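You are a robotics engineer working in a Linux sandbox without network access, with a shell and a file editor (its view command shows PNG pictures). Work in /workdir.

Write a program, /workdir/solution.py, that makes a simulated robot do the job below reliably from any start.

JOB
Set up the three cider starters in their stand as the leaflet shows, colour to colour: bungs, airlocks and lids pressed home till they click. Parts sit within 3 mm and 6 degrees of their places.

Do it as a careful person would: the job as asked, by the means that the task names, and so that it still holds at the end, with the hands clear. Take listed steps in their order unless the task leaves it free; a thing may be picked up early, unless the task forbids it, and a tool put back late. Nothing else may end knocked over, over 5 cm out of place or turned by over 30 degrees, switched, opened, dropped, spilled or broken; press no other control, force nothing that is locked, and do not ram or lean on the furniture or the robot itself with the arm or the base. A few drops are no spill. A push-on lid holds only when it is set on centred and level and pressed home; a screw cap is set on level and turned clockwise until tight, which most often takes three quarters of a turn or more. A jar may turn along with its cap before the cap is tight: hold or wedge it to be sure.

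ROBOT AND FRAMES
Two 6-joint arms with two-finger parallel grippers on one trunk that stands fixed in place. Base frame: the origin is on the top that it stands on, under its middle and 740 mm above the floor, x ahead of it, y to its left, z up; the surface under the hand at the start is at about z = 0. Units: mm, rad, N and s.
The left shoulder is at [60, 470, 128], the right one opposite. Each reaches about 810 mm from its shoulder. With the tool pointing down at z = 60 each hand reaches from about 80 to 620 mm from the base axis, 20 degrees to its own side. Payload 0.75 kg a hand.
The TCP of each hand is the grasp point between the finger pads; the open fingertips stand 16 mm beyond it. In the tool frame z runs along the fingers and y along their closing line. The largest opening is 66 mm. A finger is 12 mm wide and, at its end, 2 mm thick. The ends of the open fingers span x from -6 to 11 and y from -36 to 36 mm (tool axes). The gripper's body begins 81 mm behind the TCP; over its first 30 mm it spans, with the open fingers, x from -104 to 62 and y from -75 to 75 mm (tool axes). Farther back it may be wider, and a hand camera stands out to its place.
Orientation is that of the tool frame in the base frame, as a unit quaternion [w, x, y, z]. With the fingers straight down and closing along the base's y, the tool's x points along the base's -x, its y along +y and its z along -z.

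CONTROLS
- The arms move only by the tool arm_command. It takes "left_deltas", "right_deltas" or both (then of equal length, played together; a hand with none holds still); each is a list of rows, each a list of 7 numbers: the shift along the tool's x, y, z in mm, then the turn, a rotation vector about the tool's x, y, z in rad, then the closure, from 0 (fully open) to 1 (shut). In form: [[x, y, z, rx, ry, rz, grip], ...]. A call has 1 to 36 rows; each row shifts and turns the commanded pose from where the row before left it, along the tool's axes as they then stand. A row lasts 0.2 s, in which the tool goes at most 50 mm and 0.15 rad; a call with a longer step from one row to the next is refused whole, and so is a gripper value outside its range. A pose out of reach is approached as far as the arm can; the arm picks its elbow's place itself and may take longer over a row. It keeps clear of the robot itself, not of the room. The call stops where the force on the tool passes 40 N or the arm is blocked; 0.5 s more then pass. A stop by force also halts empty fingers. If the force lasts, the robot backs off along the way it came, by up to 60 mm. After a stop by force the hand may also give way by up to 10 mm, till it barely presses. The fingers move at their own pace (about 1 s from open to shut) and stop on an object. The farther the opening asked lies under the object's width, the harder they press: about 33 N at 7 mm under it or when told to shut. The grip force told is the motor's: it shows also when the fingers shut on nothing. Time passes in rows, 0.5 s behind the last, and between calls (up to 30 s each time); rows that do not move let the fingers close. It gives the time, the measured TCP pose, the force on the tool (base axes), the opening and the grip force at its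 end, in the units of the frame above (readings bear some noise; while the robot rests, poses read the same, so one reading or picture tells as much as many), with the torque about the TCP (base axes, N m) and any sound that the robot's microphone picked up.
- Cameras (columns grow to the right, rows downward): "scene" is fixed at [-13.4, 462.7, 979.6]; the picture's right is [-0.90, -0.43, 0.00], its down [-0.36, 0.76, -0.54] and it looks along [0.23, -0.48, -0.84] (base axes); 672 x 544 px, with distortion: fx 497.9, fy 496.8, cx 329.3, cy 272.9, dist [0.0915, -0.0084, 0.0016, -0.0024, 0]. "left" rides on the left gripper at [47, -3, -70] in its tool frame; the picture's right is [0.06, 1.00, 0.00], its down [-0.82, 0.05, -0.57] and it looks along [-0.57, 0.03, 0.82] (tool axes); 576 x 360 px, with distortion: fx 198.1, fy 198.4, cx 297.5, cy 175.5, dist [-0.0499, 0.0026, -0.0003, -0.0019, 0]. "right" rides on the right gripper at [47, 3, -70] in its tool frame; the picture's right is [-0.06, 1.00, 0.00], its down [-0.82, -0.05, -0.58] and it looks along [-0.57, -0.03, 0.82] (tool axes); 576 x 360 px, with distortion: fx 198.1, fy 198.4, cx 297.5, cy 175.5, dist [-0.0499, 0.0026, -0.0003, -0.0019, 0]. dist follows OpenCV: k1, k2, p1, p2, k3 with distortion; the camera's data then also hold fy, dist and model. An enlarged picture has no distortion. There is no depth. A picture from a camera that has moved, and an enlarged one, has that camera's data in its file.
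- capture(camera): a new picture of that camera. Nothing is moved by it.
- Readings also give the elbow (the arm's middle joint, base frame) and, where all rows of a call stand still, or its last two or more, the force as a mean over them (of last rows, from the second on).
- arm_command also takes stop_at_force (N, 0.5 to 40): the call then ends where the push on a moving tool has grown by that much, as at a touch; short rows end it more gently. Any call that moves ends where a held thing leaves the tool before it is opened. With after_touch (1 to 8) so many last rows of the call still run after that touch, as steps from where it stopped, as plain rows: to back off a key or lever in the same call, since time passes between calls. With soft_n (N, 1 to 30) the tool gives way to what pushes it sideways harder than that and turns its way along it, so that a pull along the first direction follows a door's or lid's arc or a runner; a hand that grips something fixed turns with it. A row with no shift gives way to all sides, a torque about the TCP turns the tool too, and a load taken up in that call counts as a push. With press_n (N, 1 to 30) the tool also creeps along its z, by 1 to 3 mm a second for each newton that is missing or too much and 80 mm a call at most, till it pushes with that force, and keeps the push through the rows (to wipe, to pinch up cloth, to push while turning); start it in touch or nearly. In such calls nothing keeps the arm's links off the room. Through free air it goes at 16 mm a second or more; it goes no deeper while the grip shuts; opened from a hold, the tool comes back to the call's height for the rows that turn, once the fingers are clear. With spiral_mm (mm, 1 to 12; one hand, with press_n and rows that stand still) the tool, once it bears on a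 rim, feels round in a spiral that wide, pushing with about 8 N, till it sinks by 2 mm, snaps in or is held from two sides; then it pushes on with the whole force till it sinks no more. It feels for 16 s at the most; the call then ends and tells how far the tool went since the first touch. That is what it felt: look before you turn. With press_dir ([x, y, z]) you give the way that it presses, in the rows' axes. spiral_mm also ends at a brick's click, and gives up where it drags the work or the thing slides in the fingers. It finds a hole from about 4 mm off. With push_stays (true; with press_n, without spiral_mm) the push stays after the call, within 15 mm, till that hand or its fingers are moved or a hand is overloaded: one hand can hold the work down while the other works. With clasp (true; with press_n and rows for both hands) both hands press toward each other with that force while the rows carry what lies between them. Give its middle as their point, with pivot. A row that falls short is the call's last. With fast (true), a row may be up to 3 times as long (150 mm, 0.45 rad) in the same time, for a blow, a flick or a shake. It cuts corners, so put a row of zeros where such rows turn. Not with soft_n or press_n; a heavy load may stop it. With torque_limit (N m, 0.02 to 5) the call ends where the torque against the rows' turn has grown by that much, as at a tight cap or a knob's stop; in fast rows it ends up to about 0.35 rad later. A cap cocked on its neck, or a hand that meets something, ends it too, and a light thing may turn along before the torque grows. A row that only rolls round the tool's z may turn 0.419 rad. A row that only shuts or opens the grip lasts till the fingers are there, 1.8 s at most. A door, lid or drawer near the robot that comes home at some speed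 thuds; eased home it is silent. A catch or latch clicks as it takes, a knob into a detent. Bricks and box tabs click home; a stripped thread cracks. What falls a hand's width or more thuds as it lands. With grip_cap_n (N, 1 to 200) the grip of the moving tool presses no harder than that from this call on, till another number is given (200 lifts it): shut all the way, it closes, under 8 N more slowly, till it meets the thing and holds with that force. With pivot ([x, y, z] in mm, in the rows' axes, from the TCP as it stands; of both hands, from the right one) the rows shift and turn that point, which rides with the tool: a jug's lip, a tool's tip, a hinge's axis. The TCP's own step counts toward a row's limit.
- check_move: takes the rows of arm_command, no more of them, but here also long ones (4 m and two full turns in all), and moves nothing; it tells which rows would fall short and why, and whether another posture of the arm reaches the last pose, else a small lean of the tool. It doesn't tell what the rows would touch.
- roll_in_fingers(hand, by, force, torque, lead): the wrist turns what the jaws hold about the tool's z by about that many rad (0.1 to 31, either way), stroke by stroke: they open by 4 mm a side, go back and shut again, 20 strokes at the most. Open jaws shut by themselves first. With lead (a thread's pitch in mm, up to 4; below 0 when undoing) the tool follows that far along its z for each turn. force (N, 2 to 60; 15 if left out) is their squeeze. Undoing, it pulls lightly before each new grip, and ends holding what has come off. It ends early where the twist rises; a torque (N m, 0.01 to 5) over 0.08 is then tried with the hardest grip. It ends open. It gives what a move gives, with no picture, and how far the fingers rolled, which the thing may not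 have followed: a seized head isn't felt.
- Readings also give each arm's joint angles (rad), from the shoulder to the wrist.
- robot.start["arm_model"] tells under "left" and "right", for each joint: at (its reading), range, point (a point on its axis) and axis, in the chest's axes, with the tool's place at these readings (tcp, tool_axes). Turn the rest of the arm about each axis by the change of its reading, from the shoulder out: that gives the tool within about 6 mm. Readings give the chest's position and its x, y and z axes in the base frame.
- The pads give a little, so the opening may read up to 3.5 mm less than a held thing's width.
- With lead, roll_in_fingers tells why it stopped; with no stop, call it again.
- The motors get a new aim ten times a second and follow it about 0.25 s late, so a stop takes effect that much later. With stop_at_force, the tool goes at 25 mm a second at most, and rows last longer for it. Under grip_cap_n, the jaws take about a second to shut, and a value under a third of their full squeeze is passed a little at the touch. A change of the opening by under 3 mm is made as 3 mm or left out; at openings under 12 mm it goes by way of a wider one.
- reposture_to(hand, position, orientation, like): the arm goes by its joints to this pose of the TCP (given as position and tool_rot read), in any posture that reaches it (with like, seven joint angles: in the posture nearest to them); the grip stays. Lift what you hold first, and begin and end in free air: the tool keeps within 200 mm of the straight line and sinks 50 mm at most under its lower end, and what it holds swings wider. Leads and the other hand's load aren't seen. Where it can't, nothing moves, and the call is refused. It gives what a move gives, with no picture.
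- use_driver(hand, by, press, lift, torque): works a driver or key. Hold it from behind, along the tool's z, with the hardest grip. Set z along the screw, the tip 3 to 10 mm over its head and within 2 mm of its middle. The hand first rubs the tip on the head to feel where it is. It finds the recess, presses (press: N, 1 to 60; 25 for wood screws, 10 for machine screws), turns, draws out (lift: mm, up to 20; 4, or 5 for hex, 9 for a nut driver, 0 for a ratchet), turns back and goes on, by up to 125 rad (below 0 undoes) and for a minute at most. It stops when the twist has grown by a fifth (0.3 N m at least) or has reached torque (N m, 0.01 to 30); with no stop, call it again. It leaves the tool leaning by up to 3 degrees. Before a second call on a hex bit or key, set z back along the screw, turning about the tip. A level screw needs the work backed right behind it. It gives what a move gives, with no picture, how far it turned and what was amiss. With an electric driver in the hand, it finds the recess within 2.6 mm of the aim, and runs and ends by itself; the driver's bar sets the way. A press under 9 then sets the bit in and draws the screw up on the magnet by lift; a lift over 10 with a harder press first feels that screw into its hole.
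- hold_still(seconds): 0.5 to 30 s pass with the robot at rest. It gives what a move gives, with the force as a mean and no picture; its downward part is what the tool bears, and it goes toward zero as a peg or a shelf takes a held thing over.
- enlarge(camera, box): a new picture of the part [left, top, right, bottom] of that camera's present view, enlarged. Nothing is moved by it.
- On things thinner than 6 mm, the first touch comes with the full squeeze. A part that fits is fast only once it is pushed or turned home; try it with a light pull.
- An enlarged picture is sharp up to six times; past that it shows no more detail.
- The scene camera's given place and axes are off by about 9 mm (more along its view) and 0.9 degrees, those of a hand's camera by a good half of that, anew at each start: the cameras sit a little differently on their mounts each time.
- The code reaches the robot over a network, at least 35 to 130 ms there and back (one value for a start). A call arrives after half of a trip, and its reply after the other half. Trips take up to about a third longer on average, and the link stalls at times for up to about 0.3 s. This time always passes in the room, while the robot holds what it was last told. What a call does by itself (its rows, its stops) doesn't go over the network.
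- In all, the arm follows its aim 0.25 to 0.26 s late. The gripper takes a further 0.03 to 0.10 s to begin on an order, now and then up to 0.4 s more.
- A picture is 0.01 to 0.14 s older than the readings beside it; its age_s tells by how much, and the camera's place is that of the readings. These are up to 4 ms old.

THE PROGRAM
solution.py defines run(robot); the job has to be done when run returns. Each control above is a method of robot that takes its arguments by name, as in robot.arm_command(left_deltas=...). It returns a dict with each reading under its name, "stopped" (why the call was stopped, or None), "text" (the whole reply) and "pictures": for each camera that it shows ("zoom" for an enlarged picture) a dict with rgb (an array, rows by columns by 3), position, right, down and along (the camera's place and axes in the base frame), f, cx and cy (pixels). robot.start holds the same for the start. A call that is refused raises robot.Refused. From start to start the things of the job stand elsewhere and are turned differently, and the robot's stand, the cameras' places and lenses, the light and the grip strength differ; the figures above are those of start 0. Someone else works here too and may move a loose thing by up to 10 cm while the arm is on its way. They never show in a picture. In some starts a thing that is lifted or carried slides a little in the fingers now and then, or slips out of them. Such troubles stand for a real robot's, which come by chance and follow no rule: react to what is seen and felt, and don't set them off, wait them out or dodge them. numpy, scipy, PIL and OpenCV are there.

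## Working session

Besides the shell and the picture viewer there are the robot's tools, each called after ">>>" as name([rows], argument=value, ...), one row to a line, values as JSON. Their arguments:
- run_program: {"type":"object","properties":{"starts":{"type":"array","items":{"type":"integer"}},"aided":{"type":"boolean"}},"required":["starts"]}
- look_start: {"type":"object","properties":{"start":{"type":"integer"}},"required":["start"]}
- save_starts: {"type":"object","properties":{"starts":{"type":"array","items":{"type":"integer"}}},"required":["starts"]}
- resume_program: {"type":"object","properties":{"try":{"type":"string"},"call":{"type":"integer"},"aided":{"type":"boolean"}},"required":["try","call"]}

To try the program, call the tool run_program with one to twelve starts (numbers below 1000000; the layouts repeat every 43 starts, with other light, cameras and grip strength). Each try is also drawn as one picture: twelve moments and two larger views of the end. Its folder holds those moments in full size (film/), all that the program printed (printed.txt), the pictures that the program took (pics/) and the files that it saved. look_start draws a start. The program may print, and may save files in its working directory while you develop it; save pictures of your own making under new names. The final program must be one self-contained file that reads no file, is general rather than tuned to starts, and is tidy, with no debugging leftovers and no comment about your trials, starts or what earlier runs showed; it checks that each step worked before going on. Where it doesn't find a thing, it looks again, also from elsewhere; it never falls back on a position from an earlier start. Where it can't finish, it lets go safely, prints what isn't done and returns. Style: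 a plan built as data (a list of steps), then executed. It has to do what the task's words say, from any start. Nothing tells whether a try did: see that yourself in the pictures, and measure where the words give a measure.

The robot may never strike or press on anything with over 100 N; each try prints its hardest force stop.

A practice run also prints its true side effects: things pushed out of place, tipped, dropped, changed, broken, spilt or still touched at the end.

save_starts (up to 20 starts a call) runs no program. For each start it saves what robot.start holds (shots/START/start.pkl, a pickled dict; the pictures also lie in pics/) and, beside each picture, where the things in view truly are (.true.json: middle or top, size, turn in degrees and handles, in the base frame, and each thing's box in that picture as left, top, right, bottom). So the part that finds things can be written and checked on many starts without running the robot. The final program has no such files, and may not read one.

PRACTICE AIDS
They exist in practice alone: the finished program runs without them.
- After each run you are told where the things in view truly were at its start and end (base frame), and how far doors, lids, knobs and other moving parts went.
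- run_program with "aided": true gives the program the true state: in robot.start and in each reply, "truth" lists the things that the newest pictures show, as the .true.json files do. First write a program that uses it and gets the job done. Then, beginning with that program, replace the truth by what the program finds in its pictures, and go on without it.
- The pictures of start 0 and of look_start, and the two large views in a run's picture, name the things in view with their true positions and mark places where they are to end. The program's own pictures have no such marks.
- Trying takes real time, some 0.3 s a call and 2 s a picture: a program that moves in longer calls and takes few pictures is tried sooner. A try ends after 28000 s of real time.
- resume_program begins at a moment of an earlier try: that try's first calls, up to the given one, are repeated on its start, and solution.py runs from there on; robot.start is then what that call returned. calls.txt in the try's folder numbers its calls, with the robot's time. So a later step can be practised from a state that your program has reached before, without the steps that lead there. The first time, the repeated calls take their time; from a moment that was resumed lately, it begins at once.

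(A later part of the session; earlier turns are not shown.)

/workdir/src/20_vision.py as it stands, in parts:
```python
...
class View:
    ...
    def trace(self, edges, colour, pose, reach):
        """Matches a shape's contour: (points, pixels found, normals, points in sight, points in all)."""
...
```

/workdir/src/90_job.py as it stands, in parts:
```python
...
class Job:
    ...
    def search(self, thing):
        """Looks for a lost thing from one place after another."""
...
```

>>> run_program(starts=[1,4,5,7,11,2,3,6,8,12], aided=true)

```text
start 1: the program ran to its end; ended at 1394 s after 1128 calls; force stops 0; side effects: none; picture: runs/023_start1/film.png
truly, at the start (base frame, mm): bottle stand middle [427.0, 84.0, 16.0], turned 104.0 degrees; yellow starter bottle middle [202.0, 440.0, 61.0], turned -108.0 degrees; float bell middle [193.0, -158.0, 17.0], turned -31.0 degrees; green starter bottle middle [482.0, 324.0, 61.0], turned -84.0 degrees; float bell middle [254.0, -162.0, 17.0], turned 93.0 degrees; red starter bottle middle [217.0, 177.0, 61.0], turned -77.0 degrees; float bell middle [116.0, -181.0, 17.0], turned 76.0 degrees; yellow bung middle [267.0, 265.0, 13.0], turned 164.0 degrees; yellow airlock middle [277.0, -68.0, 17.0], turned -121.0 degrees; yellow airlock lid middle [192.0, -17.0, 6.0], turned 139.0 degrees; green bung middle [218.0, 96.0, 13.0], turned 91.0 degrees; green airlock middle [189.0, -378.0, 17.0], turned -56.0 degrees; green airlock lid middle [502.0, -236.0, 6.0], turned -14.0 degrees; red bung middle [331.0, 324.0, 13.0], turned -106.0 degrees; red airlock middle [333.0, -428.0, 17.0], turned 73.0 degrees; red airlock lid middle [339.0, -183.0, 6.0], turned 134.0 degrees
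truly, at the end (base frame, mm): bottle stand middle [426.0, 84.0, 16.0], turned 104.0 degrees; yellow starter bottle middle [444.0, -9.0, 69.0], turned -146.0 degrees; green starter bottle middle [422.0, 83.0, 69.0], turned -115.0 degrees; red starter bottle middle [398.0, 176.0, 69.0], turned -61.0 degrees; float bell middle [397.0, 175.0, 165.0], turned 123.0 degrees; yellow bung middle [444.0, -9.0, 131.0], turned -21.0 degrees; yellow airlock middle [444.0, -9.0, 157.0], turned -120.0 degrees; yellow airlock lid middle [444.0, -9.0, 189.0], turned 68.0 degrees; green bung middle [422.0, 83.0, 131.0], turned 123.0 degrees; green airlock middle [422.0, 83.0, 157.0], turned 16.0 degrees; green airlock lid middle [422.0, 83.0, 189.0], turned 94.0 degrees; red bung middle [398.0, 176.0, 131.0], turned -131.0 degrees; red airlock middle [398.0, 176.0, 157.0], turned -124.0 degrees; red airlock lid middle [398.0, 176.0, 189.0], turned -138.0 degrees; airlock holder middle [440.0, -250.0, 13.0], turned -90.0 degrees
gauge [-5.4  1.2] 0.35 err [0.1 0.1 0.6 1.  0.4 0.8 0.3 0.4 0.4 0.8 0.5 0.6 0.3 0.3 0.6 0.6]  [] walls [ 788.  776. -676.] holder [ 444. -252.] leaflet [560.  24.]
Trouble: injected drop of the yellow bottle
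Trouble: the yellow bottle is not where it was
Trouble: injected drop of the yellow bung
Trouble: the yellow bung is nowhere to be seen
Trouble: injected drop of the yellow airlock
Trouble: the green airlock has been moved
Trouble: injected drop of the bell
Trouble: injected drop of the yellow lid
All three starters are set up.
calls 1128 t 1393.5

start 4: the program ran to its end; ended at 1296 s after 1067 calls; force stops 0; side effects: none; picture: runs/023_start4/film.png
truly, at the start (base frame, mm): bottle stand middle [381.0, 190.0, 16.0], turned 82.0 degrees; yellow starter bottle middle [442.0, 533.0, 61.0], turned -147.0 degrees; float bell middle [201.0, 161.0, 17.0], turned 42.0 degrees; green starter bottle middle [477.0, 397.0, 61.0], turned -5.0 degrees; float bell middle [264.0, -175.0, 17.0], turned -33.0 degrees; red starter bottle middle [502.0, 220.0, 61.0], turned 162.0 degrees; float bell middle [496.0, 134.0, 17.0], turned 160.0 degrees; yellow bung middle [282.0, 570.0, 13.0], turned 175.0 degrees; yellow airlock middle [458.0, -25.0, 17.0], turned -62.0 degrees; yellow airlock lid middle [369.0, -20.0, 6.0], turned -67.0 degrees; green bung middle [215.0, 245.0, 13.0], turned 14.0 degrees; green airlock middle [224.0, -18.0, 17.0], turned -2.0 degrees; green airlock lid middle [260.0, 136.0, 6.0], turned -87.0 degrees; red bung middle [311.0, 430.0, 13.0], turned -170.0 degrees; red airlock middle [457.0, -336.0, 17.0], turned 133.0 degrees; red airlock lid middle [324.0, -134.0, 6.0], turned -82.0 degrees
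truly, at the end (base frame, mm): bottle stand middle [381.0, 191.0, 16.0], turned 82.0 degrees; yellow starter bottle middle [363.0, 98.0, 69.0], turned -109.0 degrees; green starter bottle middle [376.0, 191.0, 69.0], turned -64.0 degrees; float bell middle [390.0, 287.0, 165.0], turned -6.0 degrees; red starter bottle middle [389.0, 286.0, 69.0], turned 165.0 degrees; yellow bung middle [363.0, 98.0, 131.0], turned 137.0 degrees; yellow airlock middle [363.0, 98.0, 157.0], turned 77.0 degrees; yellow airlock lid middle [363.0, 98.0, 189.0], turned -129.0 degrees; green bung middle [376.0, 191.0, 131.0], turned 26.0 degrees; green airlock middle [376.0, 191.0, 157.0], turned -122.0 degrees; green airlock lid middle [376.0, 191.0, 189.0], turned -64.0 degrees; red bung middle [389.0, 286.0, 131.0], turned 179.0 degrees; red airlock middle [389.0, 286.0, 157.0], turned 130.0 degrees; red airlock lid middle [389.0, 286.0, 189.0], turned -40.0 degrees; airlock holder middle [440.0, -150.0, 13.0], turned -90.0 degrees
gauge [ 0.9 -0.9] 0.38 err [0.6 0.5 0.8 0.4 0.2 0.4 0.7 0.4 1.8 0.7 0.8 0.5 0.6 0.5 0.7 0.8]  [] walls [ 784.  872. -572.] holder [ 436. -152.] leaflet [584. 132.]
Trouble: injected drop of the yellow bottle
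Trouble: injected drop of the yellow bung
Trouble: injected drop of the yellow airlock
Trouble: the green airlock is not where it was
Trouble: injected drop of the bell
Trouble: injected drop of the yellow lid
All three starters are set up.
calls 1067 t 1296.3

start 5: the program ran to its end; ended at 1714 s after 1310 calls; force stops 0; side effects: none; picture: runs/023_start5/film.png
truly, at the start (base frame, mm): bottle stand middle [375.0, 86.0, 16.0], turned -90.0 degrees; yellow starter bottle middle [214.0, 419.0, 61.0], turned -145.0 degrees; float bell middle [514.0, -202.0, 17.0], turned 19.0 degrees; green starter bottle middle [472.0, 308.0, 61.0], turned -142.0 degrees; float bell middle [283.0, -296.0, 17.0], turned 11.0 degrees; red starter bottle middle [178.0, 143.0, 61.0], turned -163.0 degrees; float bell middle [247.0, -371.0, 17.0], turned 163.0 degrees; yellow bung middle [325.0, 401.0, 13.0], turned -43.0 degrees; yellow airlock middle [349.0, -118.0, 17.0], turned 50.0 degrees; yellow airlock lid middle [514.0, -116.0, 6.0], turned -179.0 degrees; green bung middle [526.0, 470.0, 13.0], turned -120.0 degrees; green airlock middle [344.0, -206.0, 17.0], turned -104.0 degrees; green airlock lid middle [231.0, -37.0, 6.0], turned 58.0 degrees; red bung middle [469.0, 409.0, 13.0], turned 77.0 degrees; red airlock middle [488.0, 19.0, 17.0], turned -21.0 degrees; red airlock lid middle [317.0, -449.0, 6.0], turned -131.0 degrees
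truly, at the end (base frame, mm): bottle stand middle [374.0, 86.0, 16.0], turned -90.0 degrees; yellow starter bottle middle [378.0, 180.0, 69.0], turned -59.0 degrees; green starter bottle middle [377.0, 86.0, 69.0], turned 153.0 degrees; red starter bottle middle [377.0, -9.0, 69.0], turned -163.0 degrees; float bell middle [376.0, 86.0, 165.0], turned -84.0 degrees; yellow bung middle [378.0, 180.0, 131.0], turned 27.0 degrees; yellow airlock middle [378.0, 180.0, 157.0], turned -4.0 degrees; yellow airlock lid middle [378.0, 180.0, 189.0], turned 125.0 degrees; green bung middle [377.0, 86.0, 131.0], turned -177.0 degrees; green airlock middle [377.0, 86.0, 157.0], turned -140.0 degrees; green airlock lid middle [377.0, 86.0, 189.0], turned 71.0 degrees; red bung middle [377.0, -9.0, 131.0], turned 165.0 degrees; red airlock middle [377.0, -9.0, 157.0], turned 86.0 degrees; red airlock lid middle [377.0, -9.0, 189.0], turned 72.0 degrees; airlock holder middle [440.0, -250.0, 13.0], turned -90.0 degrees
gauge [-2.6  1.4] -0.04 err [0.3 0.5 0.6 0.7 1.5 0.9 0.8 0.3 0.5 0.7 0.7 0.5 0.3 0.3 0.7 0.1]  [] walls [ 784.  772. -672.] holder [ 444. -252.] leaflet [580. -20.]
Trouble: the red airlock has been moved
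Trouble: injected drop of the red bottle
Trouble: the red bottle is not where it was
Trouble: the red bottle is not where it was
Trouble: stopped in row 4 (right hand): the held thing left the tool
Trouble: injected drop of the yellow bung
Trouble: the yellow bung is not where it was
Trouble: injected drop of the yellow airlock
Trouble: injected drop of the bell
Trouble: injected drop of the yellow lid
All three starters are set up.
calls 1310 t 1714.4

start 7: the program ran to its end; ended at 1416 s after 1113 calls; force stops 0; side effects: none; picture: runs/023_start7/film.png
truly, at the start (base frame, mm): bottle stand middle [364.0, 39.0, 16.0], turned -88.0 degrees; yellow starter bottle middle [476.0, 218.0, 61.0], turned 89.0 degrees; float bell middle [518.0, -41.0, 17.0], turned -71.0 degrees; green starter bottle middle [497.0, 341.0, 61.0], turned -91.0 degrees; float bell middle [271.0, -420.0, 17.0], turned 46.0 degrees; red starter bottle middle [485.0, 92.0, 61.0], turned 31.0 degrees; float bell middle [252.0, -75.0, 17.0], turned 63.0 degrees; yellow bung middle [365.0, 401.0, 13.0], turned 55.0 degrees; yellow airlock middle [467.0, -24.0, 17.0], turned -97.0 degrees; yellow airlock lid middle [524.0, -286.0, 6.0], turned -30.0 degrees; green bung middle [238.0, 299.0, 13.0], turned -52.0 degrees; green airlock middle [222.0, -338.0, 17.0], turned 105.0 degrees; green airlock lid middle [206.0, 157.0, 6.0], turned -32.0 degrees; red bung middle [526.0, 437.0, 13.0], turned -98.0 degrees; red airlock middle [476.0, -110.0, 17.0], turned 103.0 degrees; red airlock lid middle [252.0, 0.0, 6.0], turned 107.0 degrees
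truly, at the end (base frame, mm): bottle stand middle [364.0, 39.0, 16.0], turned -88.0 degrees; yellow starter bottle middle [363.0, 135.0, 69.0], turned 38.0 degrees; green starter bottle middle [368.0, 39.0, 69.0], turned -150.0 degrees; float bell middle [369.0, -55.0, 165.0], turned 100.0 degrees; red starter bottle middle [371.0, -55.0, 69.0], turned -16.0 degrees; float bell middle [368.0, 38.0, 165.0], turned 74.0 degrees; yellow bung middle [363.0, 135.0, 131.0], turned 68.0 degrees; yellow airlock middle [363.0, 135.0, 157.0], turned -77.0 degrees; yellow airlock lid middle [363.0, 135.0, 189.0], turned 87.0 degrees; green bung middle [368.0, 39.0, 131.0], turned -63.0 degrees; green airlock middle [368.0, 39.0, 157.0], turned -152.0 degrees; green airlock lid middle [368.0, 39.0, 189.0], turned 117.0 degrees; red bung middle [371.0, -55.0, 131.0], turned -152.0 degrees; red airlock middle [371.0, -55.0, 157.0], turned -119.0 degrees; red airlock lid middle [371.0, -55.0, 189.0], turned 81.0 degrees; airlock holder middle [440.0, -250.0, 13.0], turned -90.0 degrees
gauge [-3.6 -0.7] 0.55 err [0.1 0.1 0.8 0.5 0.9 0.9 0.3 0.8 0.6 0.6 0.8 0.5 1.3 0.3 1.  0.5]  [] walls [ 784.  772. -676.] holder [ 440. -256.] leaflet [584.  24.]
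Trouble: injected drop of the red bottle
Trouble: injected drop of the yellow bung
Trouble: injected drop of the yellow airlock
Trouble: injected drop of the bell
Trouble: the bell is the other way round
Trouble: the bell is out of sight
Trouble: injected drop of the yellow lid
All three starters are set up.
calls 1113 t 1415.8

start 11: the program ran to its end; ended at 1587 s after 1084 calls; force stops 0; side effects: starter russet is still touched; picture: runs/023_start11/film.png
truly, at the start (base frame, mm): bottle stand middle [380.0, 150.0, 16.0], turned -90.0 degrees; yellow starter bottle middle [293.0, 445.0, 61.0], turned 175.0 degrees; float bell middle [539.0, -148.0, 17.0], turned 122.0 degrees; green starter bottle middle [582.0, 479.0, 61.0], turned -169.0 degrees; float bell middle [531.0, -256.0, 17.0], turned -6.0 degrees; red starter bottle middle [488.0, 180.0, 61.0], turned -92.0 degrees; float bell middle [196.0, -219.0, 17.0], turned -8.0 degrees; yellow bung middle [247.0, 138.0, 13.0], turned -157.0 degrees; yellow airlock middle [480.0, -162.0, 17.0], turned -86.0 degrees; yellow airlock lid middle [125.0, -153.0, 6.0], turned 54.0 degrees; green bung middle [274.0, 248.0, 13.0], turned -25.0 degrees; green airlock middle [118.0, -17.0, 17.0], turned -15.0 degrees; green airlock lid middle [282.0, 29.0, 6.0], turned 85.0 degrees; red bung middle [303.0, 595.0, 13.0], turned -175.0 degrees; red airlock middle [511.0, -11.0, 17.0], turned 87.0 degrees; red airlock lid middle [150.0, 119.0, 6.0], turned -121.0 degrees
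truly, at the end (base frame, mm): bottle stand middle [380.0, 150.0, 16.0], turned -90.0 degrees; yellow starter bottle middle [228.0, 436.0, 44.0], turned 153.0 degrees; float bell middle [539.0, -148.0, 17.0], turned 122.0 degrees; green starter bottle middle [383.0, 151.0, 69.0], turned 115.0 degrees; float bell middle [531.0, -256.0, 17.0], turned -6.0 degrees; red starter bottle middle [383.0, 54.0, 69.0], turned -102.0 degrees; float bell middle [196.0, -219.0, 17.0], turned -8.0 degrees; yellow bung middle [247.0, 138.0, 13.0], turned -157.0 degrees; yellow airlock middle [200.0, 39.0, 17.0], turned 30.0 degrees; yellow airlock lid middle [125.0, -153.0, 6.0], turned 54.0 degrees; green bung middle [274.0, 248.0, 13.0], turned -25.0 degrees; green airlock middle [118.0, -17.0, 17.0], turned -15.0 degrees; green airlock lid middle [282.0, 29.0, 6.0], turned 85.0 degrees; red bung middle [303.0, 595.0, 13.0], turned -175.0 degrees; red airlock middle [511.0, -11.0, 17.0], turned 87.0 degrees; red airlock lid middle [150.0, 119.0, 6.0], turned -121.0 degrees
gauge [ 0.8 -1.6] -0.17 err [0.4 1.1 0.3 0.2 0.7 1.1 0.7 0.4 0.2 0.1 1.  1.4 0.5 0.3 0.6 0.5]  [] walls [ 780.  888. -564.] holder [ 440. -148.] leaflet [580. 132.]
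Trouble: injected drop of the yellow bottle
Trouble: the yellow bottle is nowhere to be seen
Trouble: the yellow bottle is nowhere to be seen
Trouble: the yellow bottle is nowhere to be seen
Trouble: the yellow bottle is nowhere to be seen
Trouble: the yellow bottle is nowhere to be seen
Trouble: the yellow bottle is nowhere to be seen
Trouble: the yellow bottle is nowhere to be seen
Trouble: the yellow bottle is nowhere to be seen
Trouble: the yellow bottle is nowhere to be seen
Trouble: the yellow bottle is nowhere to be seen
Trouble: the yellow bottle is nowhere to be seen
Trouble: the yellow bottle is nowhere to be seen
Trouble: the yellow bottle is nowhere to be seen
Trouble: the yellow bottle is nowhere to be seen
Trouble: the yellow bottle is nowhere to be seen
Trouble: the yellow bottle is nowhere to be seen
Trouble: the yellow bottle is nowhere to be seen
Not done: yellow bottle (not fitted), yellow bung (not fitted), green bung (not fitted), red bung (not fitted), yellow airlock (not fitted), green airlock (not fitted), red airlock (not fitted), bell (not fitted), bell (not fitted), bell (not fitted), yellow lid (not fitted), green lid (not fitted), red lid (not fitted)
calls 1084 t 1586.7

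start 2: the program ran to its end; ended at 284 s after 222 calls; force stops 0; side effects: none; picture: runs/023_start2/film.png
truly, at the start (base frame, mm): bottle stand middle [211.0, 81.0, 16.0], turned 1.0 degrees; yellow starter bottle middle [45.0, 293.0, 61.0], turned -104.0 degrees; float bell middle [120.0, -69.0, 17.0], turned -147.0 degrees; green starter bottle middle [391.0, 194.0, 61.0], turned 73.0 degrees; float bell middle [161.0, -1.0, 17.0], turned -12.0 degrees; red starter bottle middle [312.0, 472.0, 61.0], turned 160.0 degrees; float bell middle [212.0, -89.0, 17.0], turned 137.0 degrees; yellow bung middle [290.0, 275.0, 13.0], turned -20.0 degrees; yellow airlock middle [390.0, -20.0, 17.0], turned 95.0 degrees; yellow airlock lid middle [127.0, -163.0, 6.0], turned 92.0 degrees; green bung middle [270.0, 188.0, 13.0], turned -89.0 degrees; green airlock middle [268.0, -128.0, 17.0], turned 82.0 degrees; green airlock lid middle [507.0, -258.0, 6.0], turned 23.0 degrees; red bung middle [401.0, 280.0, 13.0], turned -21.0 degrees; red airlock middle [171.0, -275.0, 17.0], turned 63.0 degrees; red airlock lid middle [255.0, -362.0, 6.0], turned -136.0 degrees
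truly, at the end (base frame, mm): bottle stand middle [209.0, 81.0, 16.0], turned 1.0 degrees; yellow starter bottle middle [114.0, 85.0, 69.0], turned 46.0 degrees; float bell middle [120.0, -69.0, 17.0], turned -147.0 degrees; green starter bottle middle [397.0, 67.0, 27.0], turned -170.0 degrees; float bell middle [161.0, -1.0, 17.0], turned -12.0 degrees; red starter bottle middle [305.0, 86.0, 69.0], turned 97.0 degrees; float bell middle [212.0, -89.0, 17.0], turned 137.0 degrees; yellow bung middle [290.0, 275.0, 13.0], turned -20.0 degrees; yellow airlock middle [379.0, -68.0, 17.0], turned -75.0 degrees; yellow airlock lid middle [127.0, -163.0, 6.0], turned 92.0 degrees; green bung middle [270.0, 188.0, 13.0], turned -89.0 degrees; green airlock middle [268.0, -128.0, 17.0], turned 82.0 degrees; green airlock lid middle [507.0, -258.0, 6.0], turned 23.0 degrees; red bung middle [401.0, 280.0, 13.0], turned -21.0 degrees; red airlock middle [171.0, -275.0, 17.0], turned 63.0 degrees; red airlock lid middle [255.0, -362.0, 6.0], turned -136.0 degrees
gauge [-3.3  3.3] -0.16 err [0.7 0.8 0.1 0.4 0.2 0.8 0.6 0.3 0.6 0.7 0.5 0.  0.4 0.5 0.4 0.3]  [] walls [ 684.  772. -672.] holder [ 344. -252.] leaflet [468.  24.]
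Trouble: injected drop of the green bottle
Trouble: no way to get at the green bottle
Trouble: no way to get at the green bottle
Trouble: no way to get at the green bottle
Trouble: no way to get at the green bottle
Trouble: no way to get at the green bottle
Trouble: no way to get at the green bottle
Trouble: no way to get at the green bottle
Trouble: no way to get at the green bottle
Trouble: no way to get at the green bottle
Trouble: no way to get at the green bottle
Trouble: no way to get at the green bottle
Trouble: no way to get at the green bottle
Trouble: no way to get at the green bottle
Trouble: no way to get at the green bottle
Trouble: no way to get at the green bottle
Trouble: no way to get at the green bottle
Trouble: no way to get at the green bottle
Not done: green bottle (not fitted), yellow bung (not fitted), green bung (not fitted), red bung (not fitted), yellow airlock (not fitted), green airlock (not fitted), red airlock (not fitted), bell (not fitted), bell (not fitted), bell (not fitted), yellow lid (not fitted), green lid (not fitted), red lid (not fitted)
calls 222 t 284.2

start 3: the program ran to its end; ended at 1741 s after 1114 calls; force stops 0; side effects: none; picture: runs/023_start3/film.png
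truly, at the start (base frame, mm): bottle stand middle [383.0, 128.0, 16.0], turned -90.0 degrees; yellow starter bottle middle [512.0, 353.0, 61.0], turned -78.0 degrees; float bell middle [463.0, 57.0, 17.0], turned 143.0 degrees; green starter bottle middle [321.0, 586.0, 61.0], turned 124.0 degrees; float bell middle [615.0, -60.0, 17.0], turned -23.0 degrees; red starter bottle middle [599.0, 568.0, 61.0], turned -122.0 degrees; float bell middle [510.0, -177.0, 17.0], turned 35.0 degrees; yellow bung middle [89.0, 332.0, 13.0], turned -25.0 degrees; yellow airlock middle [500.0, -19.0, 17.0], turned 156.0 degrees; yellow airlock lid middle [209.0, 69.0, 6.0], turned 110.0 degrees; green bung middle [270.0, 179.0, 13.0], turned 88.0 degrees; green airlock middle [149.0, -77.0, 17.0], turned 48.0 degrees; green airlock lid middle [278.0, -189.0, 6.0], turned 108.0 degrees; red bung middle [363.0, 466.0, 13.0], turned 134.0 degrees; red airlock middle [183.0, -163.0, 17.0], turned 166.0 degrees; red airlock lid middle [267.0, -26.0, 6.0], turned 102.0 degrees
truly, at the end (base frame, mm): bottle stand middle [383.0, 128.0, 16.0], turned -90.0 degrees; yellow starter bottle middle [388.0, 222.0, 69.0], turned -25.0 degrees; float bell middle [463.0, 57.0, 17.0], turned 143.0 degrees; green starter bottle middle [385.0, 128.0, 69.0], turned 21.0 degrees; float bell middle [615.0, -60.0, 17.0], turned -23.0 degrees; red starter bottle middle [386.0, 34.0, 69.0], turned 166.0 degrees; float bell middle [510.0, -177.0, 17.0], turned 35.0 degrees; yellow bung middle [389.0, 223.0, 138.0], turned 59.0 degrees; yellow airlock middle [160.0, 144.0, 17.0], turned 30.0 degrees; yellow airlock lid middle [209.0, 69.0, 6.0], turned 110.0 degrees; green bung middle [385.0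, 128.0, 131.0], turned 103.0 degrees; green airlock middle [149.0, -77.0, 17.0], turned 48.0 degrees; green airlock lid middle [278.0, -189.0, 6.0], turned 108.0 degrees; red bung middle [386.0, 34.0, 131.0], turned 76.0 degrees; red airlock middle [183.0, -163.0, 17.0], turned 166.0 degrees; red airlock lid middle [267.0, -26.0, 6.0], turned 102.0 degrees
gauge [-2.1  1.9] 0.01 err [1.1 0.6 1.3 0.8 0.3 0.3 1.4 0.7 0.9 2.  1.8 0.7 0.5 0.4 0.5 0.5]  [] walls [ 788.  872. -572.] holder [ 440. -152.] leaflet [576. 224.]
Trouble: injected drop of the yellow bottle
Trouble: the left arm cannot get there
Trouble: the yellow bung does not sit as it should
Trouble: the yellow bung does not sit as it should
Trouble: the yellow bung is nowhere to be seen
Trouble: the yellow bung is nowhere to be seen
Trouble: the yellow bung is nowhere to be seen
Trouble: the yellow bung is nowhere to be seen
Trouble: the yellow bung is nowhere to be seen
Trouble: the yellow bung is nowhere to be seen
Trouble: the yellow bung is nowhere to be seen
Trouble: the yellow bung is nowhere to be seen
Trouble: the yellow bung is nowhere to be seen
Trouble: the yellow bung is nowhere to be seen
Trouble: the yellow bung is nowhere to be seen
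Trouble: the yellow bung is nowhere to be seen
Trouble: the yellow bung is nowhere to be seen
Trouble: the yellow bung is nowhere to be seen
Trouble: the yellow bung is nowhere to be seen
Not done: yellow bung (not fitted), yellow airlock (not fitted), green airlock (not fitted), red airlock (not fitted), bell (not fitted), bell (not fitted), bell (not fitted), yellow lid (not fitted), green lid (not fitted), red lid (not fitted)
calls 1114 t 1741.0

start 6: the program ran to its end; ended at 1478 s after 1137 calls; force stops 0; side effects: none; picture: runs/023_start6/film.png
truly, at the start (base frame, mm): bottle stand middle [329.0, 21.0, 16.0], turned 177.0 degrees; yellow starter bottle middle [382.0, 321.0, 61.0], turned 145.0 degrees; float bell middle [492.0, -284.0, 17.0], turned -53.0 degrees; green starter bottle middle [95.0, 321.0, 61.0], turned -167.0 degrees; float bell middle [206.0, -206.0, 17.0], turned 150.0 degrees; red starter bottle middle [292.0, 432.0, 61.0], turned -15.0 degrees; float bell middle [181.0, -252.0, 17.0], turned -84.0 degrees; yellow bung middle [418.0, 470.0, 13.0], turned 113.0 degrees; yellow airlock middle [314.0, -192.0, 17.0], turned -110.0 degrees; yellow airlock lid middle [33.0, -182.0, 6.0], turned -73.0 degrees; green bung middle [187.0, 305.0, 13.0], turned 34.0 degrees; green airlock middle [393.0, -113.0, 17.0], turned -84.0 degrees; green airlock lid middle [475.0, -109.0, 6.0], turned -77.0 degrees; red bung middle [181.0, -82.0, 13.0], turned 133.0 degrees; red airlock middle [314.0, -495.0, 17.0], turned 59.0 degrees; red airlock lid middle [264.0, -285.0, 6.0], turned -36.0 degrees
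truly, at the end (base frame, mm): bottle stand middle [328.0, 21.0, 16.0], turned 177.0 degrees; yellow starter bottle middle [422.0, 10.0, 69.0], turned -164.0 degrees; float bell middle [424.0, 8.0, 165.0], turned -70.0 degrees; green starter bottle middle [327.0, 17.0, 69.0], turned 0.0 degrees; float bell middle [329.0, 16.0, 165.0], turned 3.0 degrees; red starter bottle middle [233.0, 24.0, 69.0], turned -61.0 degrees; float bell middle [232.0, 24.0, 165.0], turned 150.0 degrees; yellow bung middle [422.0, 10.0, 131.0], turned -12.0 degrees; yellow airlock middle [422.0, 10.0, 157.0], turned -108.0 degrees; yellow airlock lid middle [422.0, 10.0, 189.0], turned 11.0 degrees; green bung middle [327.0, 17.0, 131.0], turned 21.0 degrees; green airlock middle [327.0, 17.0, 157.0], turned -103.0 degrees; green airlock lid middle [327.0, 17.0, 189.0], turned -58.0 degrees; red bung middle [233.0, 24.0, 131.0], turned 133.0 degrees; red airlock middle [233.0, 24.0, 157.0], turned -135.0 degrees; red airlock lid middle [233.0, 24.0, 189.0], turned -146.0 degrees
gauge [-7.5  0.4] 0.48 err [1.1 1.1 0.7 0.7 0.7 0.4 0.5 0.5 0.5 0.7 0.7 0.6 0.5 0.7 0.7 0.4]  [] walls [ 740.  720. -728.] holder [ 396. -304.] leaflet [544. -44.]
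Trouble: injected drop of the yellow bottle
Trouble: injected drop of the yellow bung
Trouble: the yellow bottle does not sit as it should
Trouble: injected drop of the yellow airlock
Trouble: injected drop of the bell
Trouble: injected drop of the yellow lid
All three starters are set up.
calls 1137 t 1478.2

start 8: the program ran to its end; ended at 1355 s after 993 calls; force stops 0; side effects: none; picture: runs/023_start8/film.png
truly, at the start (base frame, mm): bottle stand middle [264.0, 14.0, 16.0], turned 89.0 degrees; yellow starter bottle middle [277.0, 311.0, 61.0], turned -171.0 degrees; float bell middle [182.0, 9.0, 17.0], turned 176.0 degrees; green starter bottle middle [414.0, 239.0, 61.0], turned 64.0 degrees; float bell middle [104.0, -273.0, 17.0], turned -145.0 degrees; red starter bottle middle [377.0, 95.0, 61.0], turned 61.0 degrees; float bell middle [161.0, -359.0, 17.0], turned 112.0 degrees; yellow bung middle [368.0, -44.0, 13.0], turned -160.0 degrees; yellow airlock middle [483.0, -316.0, 17.0], turned -15.0 degrees; yellow airlock lid middle [505.0, -389.0, 6.0], turned 56.0 degrees; green bung middle [22.0, 224.0, 13.0], turned -102.0 degrees; green airlock middle [394.0, -146.0, 17.0], turned -65.0 degrees; green airlock lid middle [34.0, -153.0, 6.0], turned 45.0 degrees; red bung middle [101.0, 307.0, 13.0], turned -21.0 degrees; red airlock middle [198.0, -214.0, 17.0], turned 115.0 degrees; red airlock lid middle [75.0, 57.0, 6.0], turned -3.0 degrees
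truly, at the end (base frame, mm): bottle stand middle [264.0, 14.0, 16.0], turned 89.0 degrees; yellow starter bottle middle [258.0, -82.0, 69.0], turned -141.0 degrees; green starter bottle middle [260.0, 15.0, 69.0], turned 30.0 degrees; red starter bottle middle [261.0, 110.0, 69.0], turned 28.0 degrees; float bell middle [261.0, 110.0, 165.0], turned -106.0 degrees; yellow bung middle [258.0, -82.0, 131.0], turned -168.0 degrees; yellow airlock middle [258.0, -82.0, 157.0], turned 17.0 degrees; yellow airlock lid middle [258.0, -82.0, 189.0], turned 137.0 degrees; green bung middle [260.0, 15.0, 131.0], turned -62.0 degrees; green airlock middle [260.0, 15.0, 157.0], turned -154.0 degrees; green airlock lid middle [260.0, 15.0, 189.0], turned 18.0 degrees; red bung middle [261.0, 110.0, 131.0], turned -2.0 degrees; red airlock middle [261.0, 110.0, 157.0], turned -151.0 degrees; red airlock lid middle [261.0, 110.0, 189.0], turned 71.0 degrees; airlock holder middle [340.0, -300.0, 13.0], turned -90.0 degrees
gauge [-0.7  3.1] -0.81 err [0.7 0.6 0.4 0.2 0.4 0.3 0.6 0.3 0.3 0.7 0.6 0.8 0.4 0.2 0.5 0.3]  [] walls [ 688.  724. -724.] holder [ 344. -300.] leaflet [464. -36.]
Trouble: injected drop of the yellow bottle
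Trouble: injected drop of the yellow bung
Trouble: injected drop of the yellow airlock
Trouble: injected drop of the bell
Trouble: the bell is the other way round
Trouble: injected drop of the yellow lid
All three starters are set up.
calls 993 t 1355.0

start 12: the program ran to its end; ended at 2047 s after 1429 calls; force stops 0; side effects: none; picture: runs/023_start12/film.png
truly, at the start (base frame, mm): bottle stand middle [402.0, 50.0, 16.0], turned -96.0 degrees; yellow starter bottle middle [378.0, 332.0, 61.0], turned 71.0 degrees; float bell middle [381.0, -176.0, 17.0], turned 59.0 degrees; green starter bottle middle [79.0, 248.0, 61.0], turned 178.0 degrees; float bell middle [300.0, -48.0, 17.0], turned 153.0 degrees; red starter bottle middle [540.0, 386.0, 61.0], turned 99.0 degrees; float bell middle [234.0, -235.0, 17.0], turned -85.0 degrees; yellow bung middle [223.0, 308.0, 13.0], turned 88.0 degrees; yellow airlock middle [136.0, -151.0, 17.0], turned 114.0 degrees; yellow airlock lid middle [320.0, -182.0, 6.0], turned 56.0 degrees; green bung middle [142.0, 328.0, 13.0], turned -31.0 degrees; green airlock middle [183.0, -42.0, 17.0], turned -67.0 degrees; green airlock lid middle [164.0, 65.0, 6.0], turned 13.0 degrees; red bung middle [233.0, 193.0, 13.0], turned -10.0 degrees; red airlock middle [528.0, -181.0, 17.0], turned 89.0 degrees; red airlock lid middle [511.0, -15.0, 6.0], turned -94.0 degrees
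truly, at the end (base frame, mm): bottle stand middle [401.0, 51.0, 16.0], turned -96.0 degrees; yellow starter bottle middle [414.0, 145.0, 69.0], turned -91.0 degrees; float bell middle [397.0, -45.0, 165.0], turned -72.0 degrees; green starter bottle middle [404.0, 50.0, 69.0], turned -149.0 degrees; float bell middle [405.0, 51.0, 165.0], turned 46.0 degrees; red starter bottle middle [395.0, -44.0, 69.0], turned 57.0 degrees; float bell middle [415.0, 145.0, 165.0], turned -30.0 degrees; yellow bung middle [414.0, 145.0, 131.0], turned -48.0 degrees; yellow airlock middle [414.0, 145.0, 157.0], turned 71.0 degrees; yellow airlock lid middle [320.0, -183.0, 6.0], turned 57.0 degrees; green bung middle [404.0, 50.0, 131.0], turned 112.0 degrees; green airlock middle [404.0, 50.0, 157.0], turned -156.0 degrees; green airlock lid middle [164.0, 65.0, 6.0], turned 13.0 degrees; red bung middle [395.0, -44.0, 131.0], turned -143.0 degrees; red airlock middle [395.0, -44.0, 157.0], turned -89.0 degrees; red airlock lid middle [511.0, -15.0, 6.0], turned -94.0 degrees
gauge [4.2 0.4] -0.01 err [0.8 0.  1.  0.2 0.5 0.1 0.5 0.1 0.6 0.7 0.  0.5 0.  0.5 0.4 0.6]  [] walls [ 776.  772. -668.] holder [ 436. -252.] leaflet [580.  28.]
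Trouble: injected drop of the yellow bottle
Trouble: injected drop of the yellow bung
Trouble: injected drop of the yellow airlock
Trouble: injected drop of the bell
Trouble: the bell is not where it was
Trouble: the bell is not where it was
Trouble: the bell is not where it was
Trouble: the bell is not where it was
Trouble: the bell is not where it was
Trouble: the bell is not where it was
Trouble: the bell is not where it was
Trouble: the bell is not where it was
Trouble: the bell is not where it was
Trouble: the bell is nowhere to be seen
Trouble: the bell is not where it was
Trouble: the bell is not where it was
Trouble: the bell is not where it was
Trouble: the bell is the other way round
Trouble: the bell is not where it was
Trouble: the bell is not where it was
Trouble: the bell is out of sight
Not done: bell (not fitted), yellow lid (not fitted), green lid (not fitted), red lid (not fitted)
calls 1429 t 2047.2
```

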